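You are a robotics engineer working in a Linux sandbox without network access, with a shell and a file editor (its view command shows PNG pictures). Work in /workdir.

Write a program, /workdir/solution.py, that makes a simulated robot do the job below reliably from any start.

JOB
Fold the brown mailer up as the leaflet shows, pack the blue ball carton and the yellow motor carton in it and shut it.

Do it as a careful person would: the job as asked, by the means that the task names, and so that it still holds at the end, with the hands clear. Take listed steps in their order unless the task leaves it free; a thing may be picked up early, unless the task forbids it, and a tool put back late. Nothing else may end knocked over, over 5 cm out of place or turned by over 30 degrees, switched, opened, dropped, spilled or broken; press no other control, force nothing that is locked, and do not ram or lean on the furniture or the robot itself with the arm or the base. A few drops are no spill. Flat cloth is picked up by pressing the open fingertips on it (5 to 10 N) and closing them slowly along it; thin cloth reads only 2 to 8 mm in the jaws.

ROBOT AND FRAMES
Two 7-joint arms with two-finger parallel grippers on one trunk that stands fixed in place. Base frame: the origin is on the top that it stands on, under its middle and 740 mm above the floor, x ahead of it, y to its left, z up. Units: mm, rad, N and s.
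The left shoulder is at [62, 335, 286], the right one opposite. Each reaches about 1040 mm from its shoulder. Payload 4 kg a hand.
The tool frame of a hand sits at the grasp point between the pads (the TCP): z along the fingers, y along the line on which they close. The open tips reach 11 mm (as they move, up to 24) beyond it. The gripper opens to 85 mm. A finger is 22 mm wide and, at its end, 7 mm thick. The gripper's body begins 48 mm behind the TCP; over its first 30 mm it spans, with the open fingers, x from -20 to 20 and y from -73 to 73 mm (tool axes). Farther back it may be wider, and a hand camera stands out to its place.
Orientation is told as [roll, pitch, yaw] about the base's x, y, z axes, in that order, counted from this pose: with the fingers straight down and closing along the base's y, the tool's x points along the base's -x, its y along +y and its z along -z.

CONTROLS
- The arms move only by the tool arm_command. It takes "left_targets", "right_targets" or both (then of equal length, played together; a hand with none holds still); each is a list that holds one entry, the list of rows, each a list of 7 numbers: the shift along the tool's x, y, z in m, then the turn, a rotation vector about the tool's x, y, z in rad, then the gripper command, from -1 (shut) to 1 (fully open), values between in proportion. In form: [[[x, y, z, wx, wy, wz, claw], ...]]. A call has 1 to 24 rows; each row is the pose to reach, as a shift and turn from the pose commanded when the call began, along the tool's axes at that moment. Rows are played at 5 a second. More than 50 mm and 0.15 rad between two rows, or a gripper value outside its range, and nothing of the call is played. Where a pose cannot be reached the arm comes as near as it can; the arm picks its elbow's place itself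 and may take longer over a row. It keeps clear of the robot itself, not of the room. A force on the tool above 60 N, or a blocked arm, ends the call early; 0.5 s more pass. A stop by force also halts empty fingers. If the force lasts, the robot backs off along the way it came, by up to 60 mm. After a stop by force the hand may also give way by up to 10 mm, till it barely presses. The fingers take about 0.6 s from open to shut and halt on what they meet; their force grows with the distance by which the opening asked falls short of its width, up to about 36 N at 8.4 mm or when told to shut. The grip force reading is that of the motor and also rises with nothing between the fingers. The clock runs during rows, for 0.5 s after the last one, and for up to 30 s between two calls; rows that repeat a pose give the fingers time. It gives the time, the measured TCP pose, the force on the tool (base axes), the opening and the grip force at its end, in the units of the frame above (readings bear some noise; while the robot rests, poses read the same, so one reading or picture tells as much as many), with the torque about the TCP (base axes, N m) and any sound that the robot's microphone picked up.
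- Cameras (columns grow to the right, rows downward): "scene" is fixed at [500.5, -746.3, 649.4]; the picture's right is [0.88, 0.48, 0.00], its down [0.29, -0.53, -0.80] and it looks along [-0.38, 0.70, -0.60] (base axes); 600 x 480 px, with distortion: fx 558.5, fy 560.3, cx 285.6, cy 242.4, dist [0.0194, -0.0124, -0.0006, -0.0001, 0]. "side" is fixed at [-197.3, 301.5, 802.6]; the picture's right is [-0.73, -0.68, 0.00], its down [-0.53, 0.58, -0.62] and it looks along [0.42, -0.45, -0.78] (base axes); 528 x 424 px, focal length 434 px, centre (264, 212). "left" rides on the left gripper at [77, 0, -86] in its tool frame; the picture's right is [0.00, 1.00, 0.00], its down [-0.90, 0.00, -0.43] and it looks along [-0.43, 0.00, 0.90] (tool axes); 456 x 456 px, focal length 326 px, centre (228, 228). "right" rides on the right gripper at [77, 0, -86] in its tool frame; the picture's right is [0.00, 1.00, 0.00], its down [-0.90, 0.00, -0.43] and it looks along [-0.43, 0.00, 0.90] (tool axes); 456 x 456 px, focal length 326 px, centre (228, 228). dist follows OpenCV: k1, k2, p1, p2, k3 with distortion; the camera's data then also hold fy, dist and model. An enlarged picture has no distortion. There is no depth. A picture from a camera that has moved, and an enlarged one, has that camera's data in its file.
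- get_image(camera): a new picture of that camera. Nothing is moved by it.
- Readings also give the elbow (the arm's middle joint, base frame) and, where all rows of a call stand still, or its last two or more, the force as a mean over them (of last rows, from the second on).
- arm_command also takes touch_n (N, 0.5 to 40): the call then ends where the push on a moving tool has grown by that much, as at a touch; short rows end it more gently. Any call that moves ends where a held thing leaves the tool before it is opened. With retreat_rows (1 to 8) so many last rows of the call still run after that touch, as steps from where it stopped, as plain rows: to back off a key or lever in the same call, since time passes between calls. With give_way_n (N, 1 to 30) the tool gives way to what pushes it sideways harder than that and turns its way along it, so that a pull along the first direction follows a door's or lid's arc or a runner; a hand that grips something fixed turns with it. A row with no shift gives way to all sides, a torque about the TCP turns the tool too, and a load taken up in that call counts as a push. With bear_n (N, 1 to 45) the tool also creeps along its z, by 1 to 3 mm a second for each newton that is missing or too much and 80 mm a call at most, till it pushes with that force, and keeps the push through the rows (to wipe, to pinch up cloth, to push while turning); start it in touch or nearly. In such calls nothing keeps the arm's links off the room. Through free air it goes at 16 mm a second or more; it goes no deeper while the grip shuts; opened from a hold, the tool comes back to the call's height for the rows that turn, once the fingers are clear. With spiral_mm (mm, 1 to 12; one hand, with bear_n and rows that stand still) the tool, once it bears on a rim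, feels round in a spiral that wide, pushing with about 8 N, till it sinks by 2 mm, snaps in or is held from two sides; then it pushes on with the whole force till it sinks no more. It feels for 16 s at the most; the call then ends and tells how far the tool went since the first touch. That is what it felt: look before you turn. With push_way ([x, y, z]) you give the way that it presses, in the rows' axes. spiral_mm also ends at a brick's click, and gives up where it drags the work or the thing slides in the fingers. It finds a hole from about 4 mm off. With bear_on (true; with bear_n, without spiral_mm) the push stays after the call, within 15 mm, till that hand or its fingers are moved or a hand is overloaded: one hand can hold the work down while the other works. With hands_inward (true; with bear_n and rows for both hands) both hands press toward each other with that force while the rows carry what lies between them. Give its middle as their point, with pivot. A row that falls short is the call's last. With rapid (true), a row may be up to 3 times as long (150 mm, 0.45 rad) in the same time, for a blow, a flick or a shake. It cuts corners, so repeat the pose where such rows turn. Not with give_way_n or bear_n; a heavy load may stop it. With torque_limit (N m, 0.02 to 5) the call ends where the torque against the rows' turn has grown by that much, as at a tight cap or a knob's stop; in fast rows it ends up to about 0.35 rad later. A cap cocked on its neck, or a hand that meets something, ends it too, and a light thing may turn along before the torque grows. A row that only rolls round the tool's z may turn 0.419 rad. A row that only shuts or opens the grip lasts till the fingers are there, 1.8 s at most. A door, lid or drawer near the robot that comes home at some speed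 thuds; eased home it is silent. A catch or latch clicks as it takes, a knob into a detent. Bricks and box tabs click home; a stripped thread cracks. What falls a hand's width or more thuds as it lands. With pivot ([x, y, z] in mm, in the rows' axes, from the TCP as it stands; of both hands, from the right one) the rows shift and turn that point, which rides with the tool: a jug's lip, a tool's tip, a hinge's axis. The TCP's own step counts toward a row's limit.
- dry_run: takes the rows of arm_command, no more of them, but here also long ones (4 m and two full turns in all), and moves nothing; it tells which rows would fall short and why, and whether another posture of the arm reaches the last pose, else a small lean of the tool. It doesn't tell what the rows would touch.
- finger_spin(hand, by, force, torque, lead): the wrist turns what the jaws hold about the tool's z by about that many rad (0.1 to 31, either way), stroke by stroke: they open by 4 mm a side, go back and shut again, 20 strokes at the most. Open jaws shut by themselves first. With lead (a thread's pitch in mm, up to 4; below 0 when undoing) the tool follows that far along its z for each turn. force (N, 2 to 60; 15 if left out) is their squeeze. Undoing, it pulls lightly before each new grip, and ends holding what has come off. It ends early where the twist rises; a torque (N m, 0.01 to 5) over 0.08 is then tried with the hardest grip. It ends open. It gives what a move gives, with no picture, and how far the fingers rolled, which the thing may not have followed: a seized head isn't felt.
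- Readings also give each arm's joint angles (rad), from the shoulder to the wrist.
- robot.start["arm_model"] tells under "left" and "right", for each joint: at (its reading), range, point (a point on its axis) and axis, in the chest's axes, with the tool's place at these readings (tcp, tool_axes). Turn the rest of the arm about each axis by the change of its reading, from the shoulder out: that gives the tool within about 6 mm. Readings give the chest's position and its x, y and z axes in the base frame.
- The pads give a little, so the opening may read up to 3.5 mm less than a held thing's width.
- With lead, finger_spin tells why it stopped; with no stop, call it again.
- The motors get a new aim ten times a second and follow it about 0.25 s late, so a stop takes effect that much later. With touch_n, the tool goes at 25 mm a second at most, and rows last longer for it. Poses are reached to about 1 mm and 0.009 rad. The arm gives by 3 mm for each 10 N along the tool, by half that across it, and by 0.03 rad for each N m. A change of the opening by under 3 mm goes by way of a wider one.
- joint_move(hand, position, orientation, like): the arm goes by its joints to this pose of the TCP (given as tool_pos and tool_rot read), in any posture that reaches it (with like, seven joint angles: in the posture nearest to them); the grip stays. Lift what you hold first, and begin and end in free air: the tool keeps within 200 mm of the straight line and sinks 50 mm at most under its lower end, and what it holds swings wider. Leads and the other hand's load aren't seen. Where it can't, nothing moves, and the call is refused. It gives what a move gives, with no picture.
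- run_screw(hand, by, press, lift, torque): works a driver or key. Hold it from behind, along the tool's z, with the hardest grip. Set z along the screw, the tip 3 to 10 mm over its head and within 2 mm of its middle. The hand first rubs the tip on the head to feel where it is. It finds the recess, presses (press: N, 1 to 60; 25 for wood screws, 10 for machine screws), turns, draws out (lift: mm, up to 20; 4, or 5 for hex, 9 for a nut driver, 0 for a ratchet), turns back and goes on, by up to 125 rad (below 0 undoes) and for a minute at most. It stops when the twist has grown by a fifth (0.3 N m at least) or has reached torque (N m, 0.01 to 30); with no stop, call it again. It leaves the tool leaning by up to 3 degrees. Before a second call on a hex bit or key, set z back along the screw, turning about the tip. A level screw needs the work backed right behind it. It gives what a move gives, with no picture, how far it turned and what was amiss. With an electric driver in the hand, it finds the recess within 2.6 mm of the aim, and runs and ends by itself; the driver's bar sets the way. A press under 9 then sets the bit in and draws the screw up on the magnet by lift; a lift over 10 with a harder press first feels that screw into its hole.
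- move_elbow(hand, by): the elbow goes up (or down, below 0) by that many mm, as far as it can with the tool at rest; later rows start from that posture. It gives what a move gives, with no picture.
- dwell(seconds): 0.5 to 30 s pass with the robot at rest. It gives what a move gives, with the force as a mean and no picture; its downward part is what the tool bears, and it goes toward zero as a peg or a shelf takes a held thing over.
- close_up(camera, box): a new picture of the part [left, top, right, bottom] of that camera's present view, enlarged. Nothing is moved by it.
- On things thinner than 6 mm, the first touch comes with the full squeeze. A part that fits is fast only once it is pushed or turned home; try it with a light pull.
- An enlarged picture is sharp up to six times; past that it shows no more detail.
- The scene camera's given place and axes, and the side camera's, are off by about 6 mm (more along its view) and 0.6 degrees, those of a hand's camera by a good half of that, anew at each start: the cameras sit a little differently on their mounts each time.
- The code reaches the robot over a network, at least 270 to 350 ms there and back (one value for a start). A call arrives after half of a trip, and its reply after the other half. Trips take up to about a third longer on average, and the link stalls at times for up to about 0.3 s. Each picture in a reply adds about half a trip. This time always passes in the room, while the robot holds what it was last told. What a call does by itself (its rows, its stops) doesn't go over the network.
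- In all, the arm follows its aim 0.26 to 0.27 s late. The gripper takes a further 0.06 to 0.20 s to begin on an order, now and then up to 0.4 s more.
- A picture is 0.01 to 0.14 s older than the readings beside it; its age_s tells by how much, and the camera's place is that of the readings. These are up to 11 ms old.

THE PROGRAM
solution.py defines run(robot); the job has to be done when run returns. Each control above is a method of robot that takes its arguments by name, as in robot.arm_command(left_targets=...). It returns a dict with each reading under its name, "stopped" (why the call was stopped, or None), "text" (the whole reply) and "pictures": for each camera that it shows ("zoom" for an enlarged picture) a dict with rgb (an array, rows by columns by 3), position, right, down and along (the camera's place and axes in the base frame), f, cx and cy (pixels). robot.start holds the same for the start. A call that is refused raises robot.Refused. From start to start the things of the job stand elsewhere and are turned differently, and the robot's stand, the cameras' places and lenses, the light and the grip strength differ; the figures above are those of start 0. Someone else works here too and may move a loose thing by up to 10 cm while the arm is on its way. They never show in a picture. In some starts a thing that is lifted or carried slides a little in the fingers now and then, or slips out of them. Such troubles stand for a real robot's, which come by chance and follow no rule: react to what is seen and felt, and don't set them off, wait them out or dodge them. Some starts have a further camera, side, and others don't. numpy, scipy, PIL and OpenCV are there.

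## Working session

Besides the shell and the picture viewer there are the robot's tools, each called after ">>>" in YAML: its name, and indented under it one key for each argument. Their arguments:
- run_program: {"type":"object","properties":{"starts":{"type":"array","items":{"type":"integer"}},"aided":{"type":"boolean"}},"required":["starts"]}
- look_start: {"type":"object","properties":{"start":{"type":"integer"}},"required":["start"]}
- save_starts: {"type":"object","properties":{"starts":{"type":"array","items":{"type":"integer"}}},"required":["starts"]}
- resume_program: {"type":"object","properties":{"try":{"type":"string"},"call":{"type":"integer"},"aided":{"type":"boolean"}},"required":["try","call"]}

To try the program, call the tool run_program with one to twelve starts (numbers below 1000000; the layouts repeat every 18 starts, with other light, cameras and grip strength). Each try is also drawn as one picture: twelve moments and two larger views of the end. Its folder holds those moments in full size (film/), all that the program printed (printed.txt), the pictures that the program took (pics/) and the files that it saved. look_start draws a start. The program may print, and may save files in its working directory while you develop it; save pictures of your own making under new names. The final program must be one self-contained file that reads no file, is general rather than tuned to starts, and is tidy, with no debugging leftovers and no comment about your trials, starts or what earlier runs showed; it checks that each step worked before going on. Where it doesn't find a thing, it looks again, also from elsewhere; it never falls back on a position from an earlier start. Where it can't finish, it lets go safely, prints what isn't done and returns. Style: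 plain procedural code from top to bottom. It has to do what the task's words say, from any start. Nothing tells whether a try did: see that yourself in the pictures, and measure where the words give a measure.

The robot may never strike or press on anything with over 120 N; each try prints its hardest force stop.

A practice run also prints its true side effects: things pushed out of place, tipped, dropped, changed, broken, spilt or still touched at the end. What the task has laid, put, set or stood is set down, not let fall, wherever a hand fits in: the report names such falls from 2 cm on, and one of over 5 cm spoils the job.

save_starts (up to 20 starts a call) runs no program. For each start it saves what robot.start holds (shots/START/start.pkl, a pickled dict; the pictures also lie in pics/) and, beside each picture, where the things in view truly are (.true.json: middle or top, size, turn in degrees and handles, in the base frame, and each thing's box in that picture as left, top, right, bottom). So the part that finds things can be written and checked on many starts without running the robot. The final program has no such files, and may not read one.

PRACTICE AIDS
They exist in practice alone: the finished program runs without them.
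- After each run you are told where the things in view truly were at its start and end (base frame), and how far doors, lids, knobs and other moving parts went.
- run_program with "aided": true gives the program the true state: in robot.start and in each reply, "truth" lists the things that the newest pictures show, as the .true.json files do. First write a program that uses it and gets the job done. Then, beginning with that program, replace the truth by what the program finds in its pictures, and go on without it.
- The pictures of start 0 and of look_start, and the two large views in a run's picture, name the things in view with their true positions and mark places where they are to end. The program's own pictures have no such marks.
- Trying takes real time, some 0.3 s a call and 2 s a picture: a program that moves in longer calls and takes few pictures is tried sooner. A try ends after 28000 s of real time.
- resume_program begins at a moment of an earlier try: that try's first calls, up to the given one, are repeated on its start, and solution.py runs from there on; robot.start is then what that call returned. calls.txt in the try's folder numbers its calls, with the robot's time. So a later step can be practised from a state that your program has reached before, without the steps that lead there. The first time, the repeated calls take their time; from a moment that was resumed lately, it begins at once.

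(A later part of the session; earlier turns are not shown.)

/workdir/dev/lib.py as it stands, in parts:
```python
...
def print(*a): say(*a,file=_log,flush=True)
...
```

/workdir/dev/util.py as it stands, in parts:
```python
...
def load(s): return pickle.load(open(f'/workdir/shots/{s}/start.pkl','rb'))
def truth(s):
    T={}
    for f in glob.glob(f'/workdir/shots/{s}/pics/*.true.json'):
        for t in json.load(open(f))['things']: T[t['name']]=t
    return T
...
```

View /tmp/a.png

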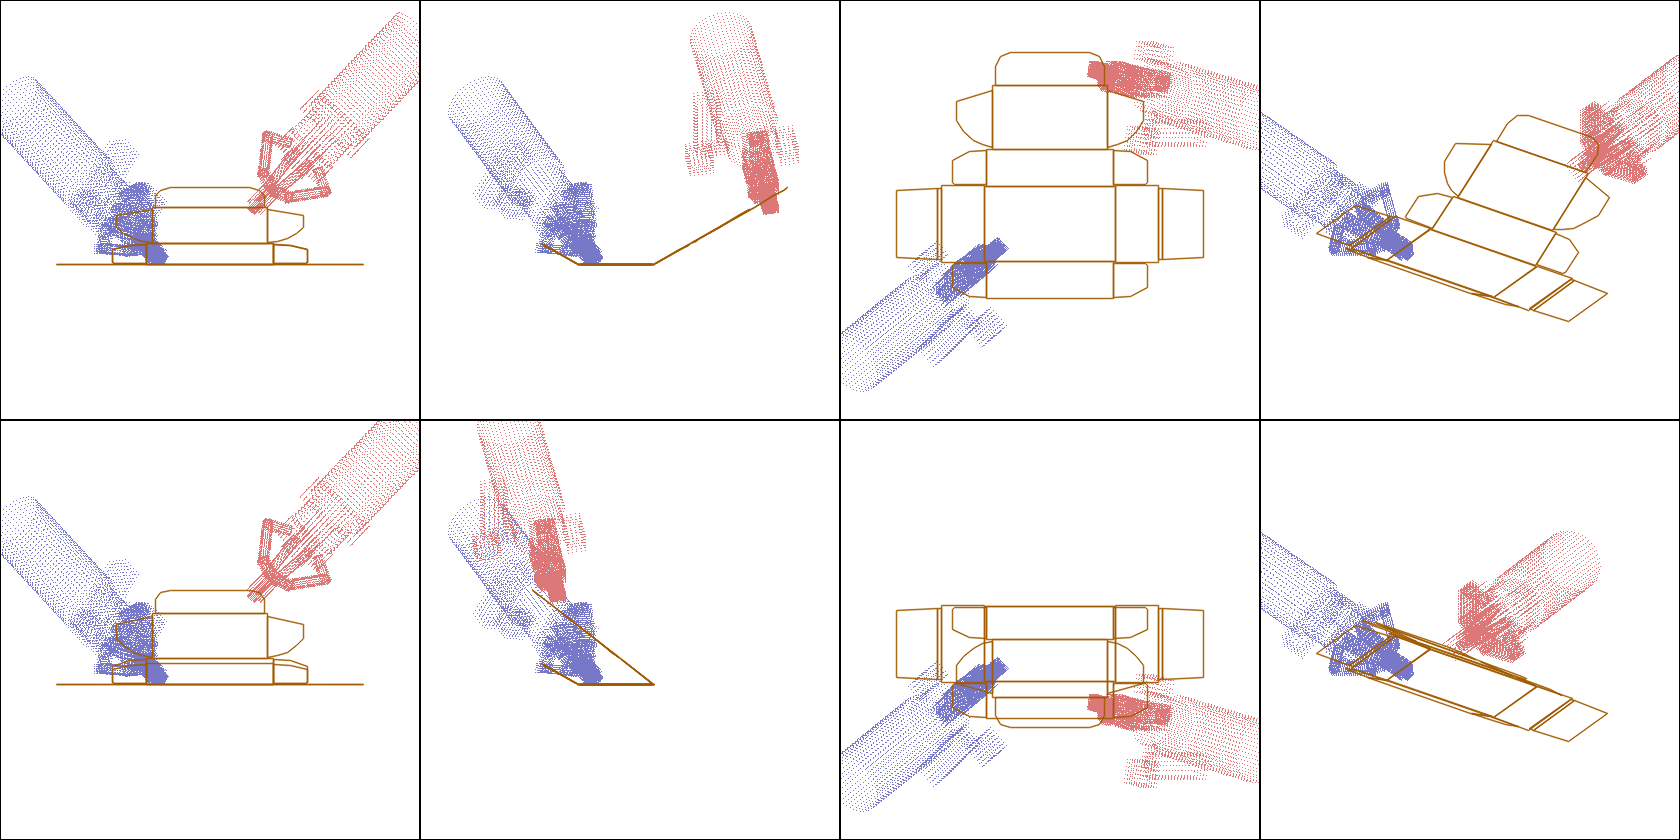

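```bash
cd /workdir; ls; ls dev runs; cat dev/lib.py
```

```text
dev
pics
runs
shots
solution.py
start0
dev:
e1.py
e2.py
e3.py
e4.py
geo.py
lib.py
mk.sh
util.py

runs:
002_start15
003_start1
004_start1
005_start10
006_start10
007_start0
008_start1
009_start1
010_start1
011_start1
012_start1
013_start1
014_start15
import numpy as np, cv2, json
np.set_printoptions(suppress=True,precision=2,linewidth=200)
from scipy.spatial.transform import Rotation as Rot
R0=np.diag([-1.,1.,-1.])
A=lambda *a: np.array(a,float)
D=np.radians
def unit(v): return np.asarray(v,float)/np.linalg.norm(v)
def rot(axis,deg): return Rot.from_rotvec(unit(axis)*D(deg)).as_matrix()
def frame(z,x):
    z=unit(z); x=unit(np.asarray(x,float)-z*np.dot(x,z)); return np.column_stack([x,np.cross(z,x),z])
def rpy(R): return Rot.from_matrix(R@R0.T).as_euler('xyz')
class S: pass
_log=open('log.txt','w'); say=print
def print(*a): say(*a,file=_log,flush=True)
S.cmd={}; S.grip={}; S.r=None; S.robot=None; S.T={}; S.verbose=True
def meas(h,r=None):
    r=r or S.r
    return np.array(r[h+'_tool_pos']), Rot.from_euler('xyz',r[h+'_tool_rot']).as_matrix()@R0
def force(h): return np.array(S.r[h+'_contact_force'])
def note(r):
    if 'left_tool_pos' in r or 'right_tool_pos' in r: S.r={**(S.r or {}),**r}
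    for t in r.get('truth') or []: S.T[t['name'].replace('brown mailer ','')]=t
    return r
def init(robot):
    S.robot=robot; note(robot.start); S.model=robot.start.get("arm_model"); S.cams=robot.start["pictures"]
    for h in ('left','right'):
        S.cmd[h]=meas(h); S.grip[h]=85. if S.r[h+'_grip_width']>80 else (0. if S.r[h+'_grip_width']<4 else S.r[h+'_grip_width'])
def claw(w): return float(np.clip(w/42.5-1,-1,1))
def dense(h,way,step,ang):
    p,R=S.cmd[h]; g=S.grip[h]; out=[]
    for w in way:
        q,Q=w[0],w[1]; k=w[2] if len(w)>2 and w[2] is not None else g
        rv=Rot.from_matrix(R.T@Q).as_rotvec()
        n=max(1,int(np.ceil(max(np.linalg.norm(q-p)/step,np.linalg.norm(rv)/ang)-1e-6)))
        for i in range(1,n+1): out.append((p+(q-p)*i/n,R@Rot.from_rotvec(rv*i/n).as_matrix(),g+(k-g)*i/n))
        p,R,g=q,Q,k
    return out
def move(step=40,ang=.13,tag='',**kw):
    ways={h:dense(h,kw.pop(h),step,ang) for h in ('left','right') if h in kw}
    n=max(len(w) for w in ways.values())
    for w in ways.values(): w+= [w[-1]]*(n-len(w))
    for i in range(0,n,24):
        args={}
        for h,w in ways.items():
            p,R=S.cmd[h]
            args[h+'_targets']=[[[*map(float,R.T@(q-p)/1000),*map(float,Rot.from_matrix(R.T@Q).as_rotvec()),claw(g)] for q,Q,g in w[i:i+24]]]
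        r=note(S.robot.arm_command(**args,**kw))
        for h,w in ways.items():
            q,Q,g=w[i:i+24][-1]; S.cmd[h]=(q,Q); S.grip[h]=g
            m=meas(h); e=m[0]-q; er=np.linalg.norm(Rot.from_matrix(Q.T@m[1]).as_rotvec())
            if S.verbose: print(f'[{tag}] t={r["time_s"]} {h} pos {m[0].round(1)} err {e.round(1)} {er:.3f} F {force(h)} w {S.r[h+"_grip_width"]} stop {(r["stopped"] or "")[:70]}')
            if r['stopped'] or 'bear_n' in kw or np.linalg.norm(e)>12 or er>.12: S.cmd[h]=m
        extra=[l for l in r['text'].split('\n') if not l.startswith(('left_','right_','time_s','chest','left joints','right joints','stopped in'))]
        if extra and S.verbose: print('    ',extra)
        if r['stopped']: break
    return r
def jmove(h,p,R,like=None):
    kw={} if like is None else dict(like=list(map(float,like)))
    r=note(S.robot.joint_move(hand=h,position=list(map(float,p)),orientation=list(map(float,rpy(R))),**kw))
    S.cmd[h]=meas(h); 
    if S.verbose: print('jmove',h,S.cmd[h][0],S.r[h+'_joint angles'],r['stopped'])
    return r
def grip(h,w): return move(**{h:[(*S.cmd[h],w)]},tag='grip')
def pic(c): 
    r=note(S.robot.get_image(camera=c)); return r['pictures'][c]
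def angles(tag=''):
    say(tag,'ANG',{n:t['now'] for n,t in S.T.items() if 'now' in t and abs(t['now'])>=1}, S.T['brown mailer']['centre'],S.T['brown mailer']['yaw'],S.T['brown mailer']['tilt'])
def mframe():
    t=S.T['brown mailer']; return A(*t['centre'][:2],0), rot([0,0,1],t['yaw'])
def fk(h,q):
    m=S.robot.start['arm_model'][h] if not hasattr(S,'model') else S.model[h]
    R=np.eye(3); t=np.array(S.r['chest position'],float); pts=[]; axs=[]
    for a,p,d in zip(np.array(m['axis']),np.array(m['point']),np.asarray(q)-m['at']):
        pts.append(R@p+t); axs.append(R@a)
        Q=Rot.from_rotvec(a*d).as_matrix(); t=t+R@(p-Q@p); R=R@Q
    return R@m['tcp']+t, R@np.array(m['tool_axes']).T, np.array(pts), np.array(axs)
def ik(h,p,R,swivel=0.):
    m=S.model[h]; lo,hi=np.array(m['range']).T
    sgn=1 if h=='left' else -1
    W=p-R[:,2]*309.5; d=W-A(60,330*sgn,286); az=np.arctan2(d[1],d[0])
    q=A(-az*sgn,.3,swivel,1.8,0,1.,0)
    _,Q,_,ax=fk(h,q); q[6]=np.dot(Rot.from_matrix(R@Q.T).as_rotvec(),ax[6])
    for i in range(100):
        t,Q,pts,ax=fk(h,q)
        e=np.r_[(p-t)/300,Rot.from_matrix(R@Q.T).as_rotvec()]
        J=np.vstack([np.cross(ax,t-pts).T/300,ax.T]); J[:,2]=0
        dq=J.T@np.linalg.solve(J@J.T+1e-3*np.eye(6),e); q=q+dq*min(1,.4/max(1e-9,abs(dq).max()))
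        if np.linalg.norm(e)<1e-4: break
    if abs(q[4])>np.pi/2+.3: q[4]-=np.pi*np.sign(q[4]); q[5]*=-1; q[6]+=np.pi*np.dot(1,1)
    q[6]=(q[6]+np.pi)%(2*np.pi)-np.pi
    return q
def goto(h,p,R,sw=0.):
    q=ik(h,p,R,sw); 
    if S.verbose: print('ik',q.round(2))
    lo,hi=np.array(S.model[h]['range']).T
    return jmove(h,p,R,np.clip(q,lo,hi))
TIP=24.0
def tip(p,R,off=(0,0,TIP)): return np.asarray(p,float)-R@np.asarray(off,float),R
def zoom(c,P,half):
    p=S.cams[c]; d=P-p['position']; z=d@p['along']; u=p['f']*(d@p['right'])/z+p['cx']; v=p['f']*(d@p['down'])/z+p['cy']; k=half*p['f']/z
    H,W=p['rgb'].shape[:2]
    return note(S.robot.close_up(camera=c,box=[int(max(0,u-k)),int(max(0,v-k)),int(min(W,u+k)),int(min(H,v+k))]))
def st(h,tag='',off=(0,0,TIP)):
    c,M=S.cM; p,R=meas(h); say(tag,h[0],(M.T@(p+R@np.asarray(off,float)-c)).round(1),(M.T@force(h)).round(1),S.r[h+'_grip_width'])
def ang(n): return S.T[n]['now']
U,V,Z=np.eye(3)
def tipz(w): return 11+np.sqrt(57.5**2-(37-(85-w)/2)**2)-44.2
def lean(deg,way,cam):
    way=unit(way); return frame(-(np.cos(D(deg))*Z+np.sin(D(deg))*way),cam)
def tool(P,R,w=0,off=(0,0,0)):
    "tool pose in the base frame; P,R in the mailer frame; off from the middle of the tips"
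    c,M=S.cM; return c+M@(np.asarray(P,float)-R@(A(0,0,tipz(w))+off)),M@R,w
def relocate():
    pic('scene') if 'brown mailer' not in S.T else None
    S.cM=mframe()
def low(R,w=0):
    "lowest corner of the fingertips, as an offset from their middle"
    d=R.T@-Z; return A(11*np.clip(d[0]*50,-1,1),(w/2+3.3)*np.clip(d[1]*50,-1,1),-3)+3*unit(A(0,d[1],d[2]))
def hold(h,u,v,R,w=0,n=30,z0=90,jm=True,sw=0.):
    o=low(R,w); p=tool(A(u,v,z0),R,w,o)
    if jm:
        if abs(S.grip[h]-w)>1: grip(h,w)
        goto(h,p[0],p[1],sw)
    else: move(**{h:[p]})
    move(**{h:[tool(A(u,v,9),R,w,o)]},step=25)
    move(**{h:[tool(A(u,v,0),R,w,o)]},touch_n=2,step=2,tag='card')
    move(**{h:[S.cmd[h]]*3},bear_n=n,bear_on=True,push_way=list(S.cmd[h][1].T@-Z),tag='bear'); st(h,'hold',A(0,0,tipz(w))+o)
def up(h,d=80):
    p,R=meas(h); S.cmd[h]=(p,R); move(**{h:[(p+Z*d,R)]},step=25)
def short(): return {n.replace('left ','-').replace('right ','+'):round(t['now']) for n,t in S.T.items() if 'now' in t and abs(t['now'])>=2}
def rep(h,tag='',off=(0,0,0)):
    c,M=S.cM; p,R=meas(h); t=S.T['brown mailer']
    say(tag,h[0],(M.T@(p+R@(A(0,0,tipz(S.grip[h]))+off)-c)).round(1),(M.T@force(h)).round(1),short(),t['centre'],t['yaw'],t['tilt'] or '',(S.r['stopped'] or '')[:50])
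def snap(P=(0,20,60),half=200,cam='scene'):
    c,M=S.cM; zoom(cam,c+M@A(*P),half)
```

```bash
cd /workdir; cat dev/geo.py; cat dev/util.py; cat dev/mk.sh; cat dev/e2.py; cat /tmp/d.py
```

```text
import numpy as np, cv2
from scipy.spatial.transform import Rotation as Rot
from scipy.spatial import cKDTree
np.set_printoptions(suppress=True,precision=2,linewidth=200)
A=lambda *a: np.array(a,float)
D=np.radians
U,V,Z=np.eye(3)
def unit(v): return np.asarray(v,float)/np.linalg.norm(v)
def rot(axis,deg): return Rot.from_rotvec(unit(axis)*D(deg)).as_matrix()
def frame(z,x):
    z=unit(z); x=unit(np.asarray(x,float)-z*np.dot(x,z)); return np.column_stack([x,np.cross(z,x),z])
def rect(a,b,c,d): return [(a,c),(b,c),(b,d),(a,d)]
PAN={'base':(None,None,None,rect(-93,93,-54,54)),
 'front':('base',(0,-54),(-1,0),rect(-90.2,90.2,-114.5,-54)),
 'back':('base',(0,54),(1,0),rect(-90.2,90.2,54,115)),
 'lid':('back',(0,115),(1,0),rect(-82.5,82.5,115,219.3)),
 'flap':('lid',(0,219.3),(1,0),[(-77.7,219.3),(77.7,219.3),(77.7,252),(71,268),(56,274.3),(-56,274.3),(-71,268),(-77.7,252)])}
for s,n in((1,'+'),(-1,'-')):
    m=lambda P:[(s*u,v) for u,v in P]
    ear=[(90.2,57),(136.5,57),(139.7,60),(139.7,97),(114.5,111),(90.2,112.5)]
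    PAN['fear'+n]=('front',(s*90.2,0),(0,-s),[(s*u,-v) for u,v in ear])
    PAN['bear'+n]=('back',(s*90.2,0),(0,-s),m(ear))
    PAN['outer'+n]=('base',(s*93,0),(0,-s),m(rect(93,154.3,-55.3,55.3)))
    PAN['top'+n]=('outer'+n,(s*154.3,0),(0,-s),m(rect(154.3,160.7,-51,51)))
    PAN['inner'+n]=('top'+n,(s*160.7,0),(0,-s),m([(160.7,-51),(219.5,-48),(219.5,48),(160.7,51)]))
    PAN['wing'+n]=('lid',(s*82.5,0),(0,-s),m([(82.5,117.5),(97,122),(110,130),(123,145),(134,162),(134,194.5),(82.5,212)]))
def frames(ang):
    F={}
    for n,(par,p,a,_) in PAN.items():
        if par is None: F[n]=(np.eye(3),np.zeros(3)); continue
        R,t=F[par]; Q=rot(A(*a,0),ang.get(n,0)); p=A(*p,1.5); F[n]=(R@Q,t+R@(p-Q@p))
    return F
def panel_dist(P,n,F):
    R,t=F[n]; q=(P-t)@R; poly=np.array(PAN[n][3],float); c=poly.mean(0); d=np.full(len(q),-1e9)
    for a,b in zip(poly,np.roll(poly,-1,0)):
        e=unit(b-a); nn=A(e[1],-e[0]); nn*=np.sign(nn@(a-c)); d=np.maximum(d,(q[:,:2]-a)@nn)
    h=abs(q[:,2]-1.5)-1.5
    return np.hypot(np.maximum(d,0),np.maximum(h,0))+np.minimum(np.maximum(d,h),0)
def tipz(w): return 11+np.sqrt(57.5**2-(37-(85-w)/2)**2)-44.2
def boxpts(lo,hi,sp=3.):
    ax=[np.linspace(a,b,max(2,int(abs(b-a)/sp)+1)) for a,b in zip(lo,hi)]
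    G=np.stack(np.meshgrid(*ax,indexing='ij'),-1); m=np.zeros(G.shape[:3],bool); m[[0,-1]]=m[:,[0,-1]]=m[:,:,[0,-1]]=True
    return G[m]
def link(a,b,r,hx):
    a,b=A(*a),A(*b); e=unit(b-a); P=boxpts((-hx,-r,-r*.7),(hx,r,np.linalg.norm(b-a)+r*.7))
    return np.c_[P[:,0],a+P[:,2:3]*e+P[:,1:2]*A(e[1],-e[0])]
def cyl(r,z0,z1,sp=6):
    a,z=np.meshgrid(np.arange(0,6.283,sp/r),np.arange(z0,z1+.1,sp)); return np.c_[r*np.cos(a.ravel()),r*np.sin(a.ravel()),z.ravel()]
_H={}
def hand(w):
    w=round(w)
    if w in _H: return _H[w]
    t=tipz(w); y=w/2; k=w/85
    pad=boxpts((-11,y,t-37.5),(11,y+6.3,t),2)
    back=boxpts((-7.5,y+6.3,t-45),(7.5,y+13,t-6),2.5)
    kn=np.vstack([link((y+7,t-44.5),(y+25,t-51),6,14),link((y+25,t-51),(57+5*k,-70-17*k),6,14),link((y+7,t-44.5),(13,-77),6,19.5),link((57+5*k,-70-17*k),(30,-84),6,8)])
    mir=lambda P:np.vstack([P,P*A(1,-1,1)])
    body=np.vstack([boxpts((-16,-40,-100),(16,40,-72),5),boxpts((-16,-20,-72),(16,20,-63),5),cyl(38,-145,-100),cyl(45,-330,-145),boxpts((38,-50,-178),(72,50,-146),6),boxpts((-60,-17,-118),(-36,17,-76),5),boxpts((62,-15,-115),(96,15,-80),5),boxpts((36,-6,-122),(70,6,-104),5)])
    _H[w]={'pad':mir(pad),'finger':mir(back),'knuckle':mir(kn),'body':body}; return _H[w]
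def world(p,R,w): return {k:p+P@R.T for k,P in hand(w).items()}
def clear(p,R,w,ang,lim=12):
    F=frames(ang); out={}
    for k,P in world(p,R,w).items():
        for n in PAN:
            d=panel_dist(P,n,F).min()
            if d<lim: out[f'{k}/{n}']=round(float(d),1)
        if P[:,2].min()<lim: out[f'{k}/table']=round(float(P[:,2].min()),1)
    return out
def handhand(a,b):
    P=np.vstack(list(world(*a).values())); Q=np.vstack(list(world(*b).values()))
    return round(float(cKDTree(P).query(Q[::2],distance_upper_bound=150)[0].min()),1)
def draw(hands,ang,views=((0,0),(90,0),(0,90),(35,30)),size=420,k=1.0,c=(0,20,80)):
    F=frames(ang); ims=[]
    for az,el in views:
        M=rot(U,el)@rot(Z,-az); pr=lambda P:((P-c)@M.T); px=lambda q:np.c_[size/2+k*q[:,0],size/2-k*q[:,2]]
        im=np.full((size,size,3),255,np.uint8)
        for h,col in zip(hands,((200,120,120),(120,120,220))):
            q=px(pr(np.vstack(list(world(*h).values())))).astype(int); q=q[(q>=0).all(1)&(q<size).all(1)]; im[q[:,1],q[:,0]]=col
        for n in PAN:
            R,t=F[n]; P=np.c_[np.array(PAN[n][3]),np.full(len(PAN[n][3]),1.5)]@R.T+t
            cv2.polylines(im,[px(pr(P)).astype(np.int32)],True,(0,90,160),1,cv2.LINE_AA)
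        cv2.rectangle(im,(0,0),(size-1,size-1),(0,0,0)); ims.append(im)
    return np.hstack(ims)
def wristinfo(h,p,R,c,yaw):
    M=rot(Z,yaw); W=A(*c,0)+M@(p-R[:,2]*309.5); S=A(60,330 if h=='left' else -330,286); d=np.linalg.norm(W-S)
    e=(W-S)/d; up=unit(Z-e*e[2]); a=(421**2-314.4**2+d*d)/(2*d); E=S+e*a+up*np.sqrt(max(0,421**2-a*a))
    return f'W{W.round()} d={d:.0f} j6={np.degrees(np.arccos(unit(W-E)@M@R[:,2])):.0f}'
import pickle, json, glob, numpy as np, cv2
def project(p, P):
    d=np.asarray(P,float)-p['position']
    z=d@np.asarray(p['along']); x=d@np.asarray(p['right'])/z; y=d@np.asarray(p['down'])/z
    if 'dist' in p:
        k1,k2,p1,p2,k3=p['dist']; r2=np.minimum(x*x+y*y,1.5); g=1+k1*r2+k2*r2*r2+k3*r2**3
        x,y=x*g+2*p1*x*y+p2*(r2+2*x*x), y*g+p1*(r2+2*y*y)+2*p2*x*y
    u=p['f']*x+p['cx']; v=p.get('fy',p['f'])*y+p['cy']
    u=np.where(z>1,u,-1e4)
    return u,v
def ortho(p,x0,x1,y0,y1,res,z=0):
    X,Y=np.meshgrid(np.arange(x1,x0,-res),np.arange(y1,y0,-res),indexing='ij')
    u,v=project(p,np.dstack([X,Y,np.full(X.shape,z)]))
    return cv2.remap(p['rgb'],u.astype('f4')-.5,v.astype('f4')-.5,cv2.INTER_LINEAR)
def load(s): return pickle.load(open(f'/workdir/shots/{s}/start.pkl','rb'))
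def truth(s):
    T={}
    for f in glob.glob(f'/workdir/shots/{s}/pics/*.true.json'):
        for t in json.load(open(f))['things']: T[t['name']]=t
    return T
def loadpic(f):
    p=json.load(open(f[:-4]+'.json')); p={k:(np.array(v) if isinstance(v,list) else v) for k,v in p.items()}
    p['rgb']=cv2.imread(f)[:,:,::-1].copy(); return p
#!/bin/sh
cat /workdir/dev/lib.py "$1" > /workdir/solution.py
def run(robot):
    init(robot)
    c,M=S.cM=mframe(); U,V,Z=M.T
    W=lambda u,v,z: c+M@A(u,v,z)
    move(left=[(*S.cmd['left'],80)],right=[(A(380,-300,300),R0,0)])
    RR=frame(-Z,-V)
    goto('right',*tip(W(-30,-138,80),RR))
    RL=rot(U,-25)@frame(-Z,V)     # holder leans toward +v
    o=(0,0,13)
    goto('left',*tip(W(0,30,100),RL,o))
    move(left=[tip(W(0,30,15),RL,o)])
    move(left=[tip(W(0,30,0),RL,o)],touch_n=2,step=2,tag='card')
    move(left=[S.cmd['left']]*2,bear_n=35,bear_on=True,push_way=list(RL.T@-Z),tag='bear')
    move(right=[tip(W(-30,-135,8),RR)])
    move(right=[tip(W(-30,-130,-.5),RR)],step=3,tag='low'); st('right')
    move(right=[tip(W(-30,-123.5,-.5),RR)],step=2); st('right')
    zoom('scene',W(0,-50,30),200); angles()
    L=60.5
    arc=lambda th,dl: tip(W(-30,-54-11-(L-dl)*np.cos(D(th)),(L-dl)*np.sin(D(th))),RR)
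    for th,dl in((0,8),(5,8),(12,8),(22,8),(30,7),(45,6),(60,5),(70,4)):
        move(right=[arc(th,dl)],step=2,tag=f'arc{th}'); st('right',f'{th} {ang("front wall")}')
    move(right=[arc(70,-12),arc(10,-25)],step=8); angles('rel')
    if ang('front wall')<20: return
    RT=rot(U,35)@RR
    e=(-11,0,24)
    pol=lambda th,r=50: tip(W(-30,-54-r*np.cos(D(th))-1.5*np.sin(D(th)),r*np.sin(D(th))+1.5-1.5*np.cos(D(th))),RT,e)
    move(right=[pol(12,80),pol(18)],step=8)
    last=18
    for th in(60,75,90,105,120,135,150):
        move(right=[pol(t) for t in np.arange(last,th+1,3)]+[pol(th)]*4,step=5); st('right',f'{th} {ang("front wall")}',e)
        if th==90: zoom('scene',W(0,-50,30),200)
        last=th-54
        move(right=[pol(t) for t in np.arange(th,max(last,18)-1,-6)],step=8); angles('rel')
        last=max(last,18)
    note(robot.dwell(seconds=30)); angles('30s'); zoom('scene',W(0,-50,30),200)
import sys; sys.path.insert(0,'/workdir/dev')
from geo import *
def lean(deg,way,cam):
    way=unit(way); return frame(-(np.cos(D(deg))*Z+np.sin(D(deg))*way),cam)
def tool(P,R,w=0,off=(0,0,0)): return np.asarray(P,float)-R@(A(0,0,tipz(w))+off),R,w
c,yaw=(320,-190),90
H=tool((-70,-30,8),lean(50,A(-1,-.8,0),A(1,-1,0)))
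print(wristinfo('right',*H[:2],c,yaw))
rows=[]
for th in (0,30,60,90,120,142):
    R=lean(45,A(1,-.3,0),-V)
    r=185; P=A(60,54+r*np.cos(D(th))+15*np.sin(D(th)),r*np.sin(D(th))-15*np.cos(D(th)))
    Wk=tool(P,R); ang={'back':th,'front':30}
    print(th,clear(*H,ang),clear(*Wk,ang),handhand(H,Wk),wristinfo('left',*Wk[:2],c,yaw))
    if th in(30,142): rows.append(draw([H,Wk],ang,k=.7))
cv2.imwrite('/tmp/a.png',np.vstack(rows))
```

View /workdir/start0/pics/000_scene.png

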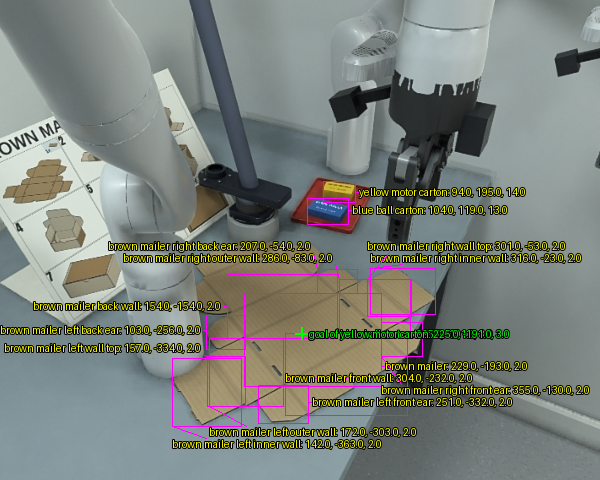

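```bash
cd /workdir
python3 -c "
import sys; sys.path.insert(0,'dev')
from util import *
np.set_printoptions(suppress=True,precision=2,linewidth=200)
s=load(8)
for h in('left','right'):
    m=s['arm_model'][h]
    for k in m: print(h,k,np.array(m[k]).tolist())
print([k for k in s])
T=truth(8)
for n in('brown mailer','brown mailer front wall','blue ball carton'): print(T[n])
print(list(T))
"; cat runs/014_start15/calls.txt | tail -5; ls -la --time-style=full-iso runs/013_start1 | head -20
```

```text
left at [0.64525, 0.51348, -0.02042, 1.36904, 0.01047, 1.25908, 2.47523]
left range [[-3.05433, 3.05433], [-2.19911, 2.19911], [-3.05433, 3.05433], [0.03491, 2.53073], [-3.05433, 3.05433], [-2.04204, 2.04204], [-3.05433, 3.05433]]
left point [[60.0, 330.0, -128.3], [63.2, 334.3, 0.0], [149.6, 277.2, 183.3], [228.3, 210.1, 366.6], [380.3, 82.4, 302.8], [459.5, 20.0, 270.3], [459.4, 19.8, 102.8]]
left axis [[0.0, 0.0, -1.0], [0.6014, 0.7989, 0.0], [0.3925, -0.2954, 0.871], [0.6155, 0.7881, -0.01], [0.7483, -0.5883, -0.3066], [0.6181, 0.7861, 0.0], [0.0, -0.0001, -1.0]]
left slides [False, False, False, False, False, False, False]
left tcp [459.4, 19.8, -39.2]
left tool_axes [[-1.0, 0.0, 0.0], [0.0, 1.0, -0.0001], [0.0, -0.0001, -1.0]]
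right at [1.02416, 0.45169, 1.53886, 1.84464, -0.46897, 1.30935, -2.50036]
right range [[-3.05433, 3.05433], [-2.19911, 2.19911], [-3.05433, 3.05433], [0.03491, 2.53073], [-3.05433, 3.05433], [-2.04204, 2.04204], [-3.05433, 3.05433]]
right point [[60.0, -330.0, -128.3], [64.6, -332.8, 0.0], [117.8, -257.6, 189.3], [168.3, -174.2, 375.8], [332.7, -289.5, 319.5], [414.9, -350.5, 292.3], [415.3, -350.5, 124.8]]
right axis [[0.0, 0.0, 1.0], [-0.8543, 0.5198, 0.0], [-0.2269, -0.373, -0.8997], [0.4401, 0.7848, -0.4363], [-0.775, 0.5774, 0.2568], [0.5975, 0.8018, 0.0006], [-0.0018, 0.0006, 1.0]]
right slides [False, False, False, False, False, False, False]
right tcp [415.5, -350.6, -17.2]
right tool_axes [[-1.0, -0.0009, -0.0018], [-0.0009, 1.0, -0.0006], [0.0018, -0.0006, -1.0]]
['stopped', 'text', 'time_s', 'left_tool_pos', 'left_tool_rot', 'left_contact_force', 'left_ft_torque', 'left_grip_width', 'left_grasp_force', 'left_joint angles', 'left_elbow', 'right_tool_pos', 'right_tool_rot', 'right_contact_force', 'right_ft_torque', 'right_grip_width', 'right_grasp_force', 'right_joint angles', 'right_elbow', 'chest position', 'chest axes', 'pictures', 'arm_model']
{'name': 'brown mailer', 'centre': [260.0, -197.0, 2.0], 'size': [186.0, 108.0, 3.0], 'yaw': 85.0, 'tilt': 0, 'foot_top_z': [0.0, 3.0]}
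{'name': 'brown mailer front wall', 'centre': [344.0, -205.0, 2.0], 'moves': 'turns', 'axis': [-0.09, -1.0, 0.0], 'pivot': [314.0, -202.0, 2.0], 'now': -0.0, 'shut_open': [90.0, 0.0], 'box': [0, 0, 75, 70]}
{'name': 'blue ball carton', 'centre': [82.0, 139.0, 13.0], 'size': [72.0, 44.0, 17.0], 'yaw': 67.0, 'tilt': 0, 'foot_top_z': [4.0, 21.0]}
['brown mailer', 'blue ball carton', 'brown mailer inside', 'yellow motor carton', 'brown mailer left front ear', 'brown mailer right front ear', 'brown mailer right inner wall', 'brown mailer front wall', 'brown mailer right wall top', 'brown mailer left outer wall', 'brown mailer left wall top', 'brown mailer left inner wall', 'brown mailer right outer wall', 'brown mailer left back ear', 'brown mailer right back ear', 'brown mailer back wall']
10 26.8 s arm_command
11 28.9 s arm_command
12 33.1 s arm_command
13 34.3 s arm_command
14 34.6 s get_image
total 1044
drwxr-xr-x  4 agent agent    4096 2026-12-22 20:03:33.365530059 +0000 .
drwxr-xr-x 15 agent agent    4096 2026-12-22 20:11:35.133547667 +0000 ..
-rw-r--r--  1 agent agent     908 1970-01-01 00:00:00.000000000 +0000 calls.txt
drwxr-xr-x  2 agent agent    4096 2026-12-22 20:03:33.353530058 +0000 film
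-rw-r--r--  1 agent agent 1029353 1970-01-01 00:00:00.000000000 +0000 film.png
-rw-r--r--  1 agent agent    4082 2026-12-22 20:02:14.825527188 +0000 log.txt
drwxr-xr-x  2 agent agent    4096 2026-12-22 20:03:01.059339790 +0000 pics
-rw-r--r--  1 agent agent    1537 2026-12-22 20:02:59.410364498 +0000 printed.txt
-rw-r--r--  1 agent agent    7461 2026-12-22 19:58:47.701193661 +0000 solution.py
```

```bash
cd /workdir; ls pics | head -30; ls runs/002_start15/pics | head; grep -h -i -m3 -A0 "body\|itself" runs/*/log.txt | head -8
```

```text
000_left.json
000_left.png
000_right.json
000_right.png
000_scene.json
000_scene.png
000_side.json
000_side.png
001_zoom.json
001_zoom.png
```

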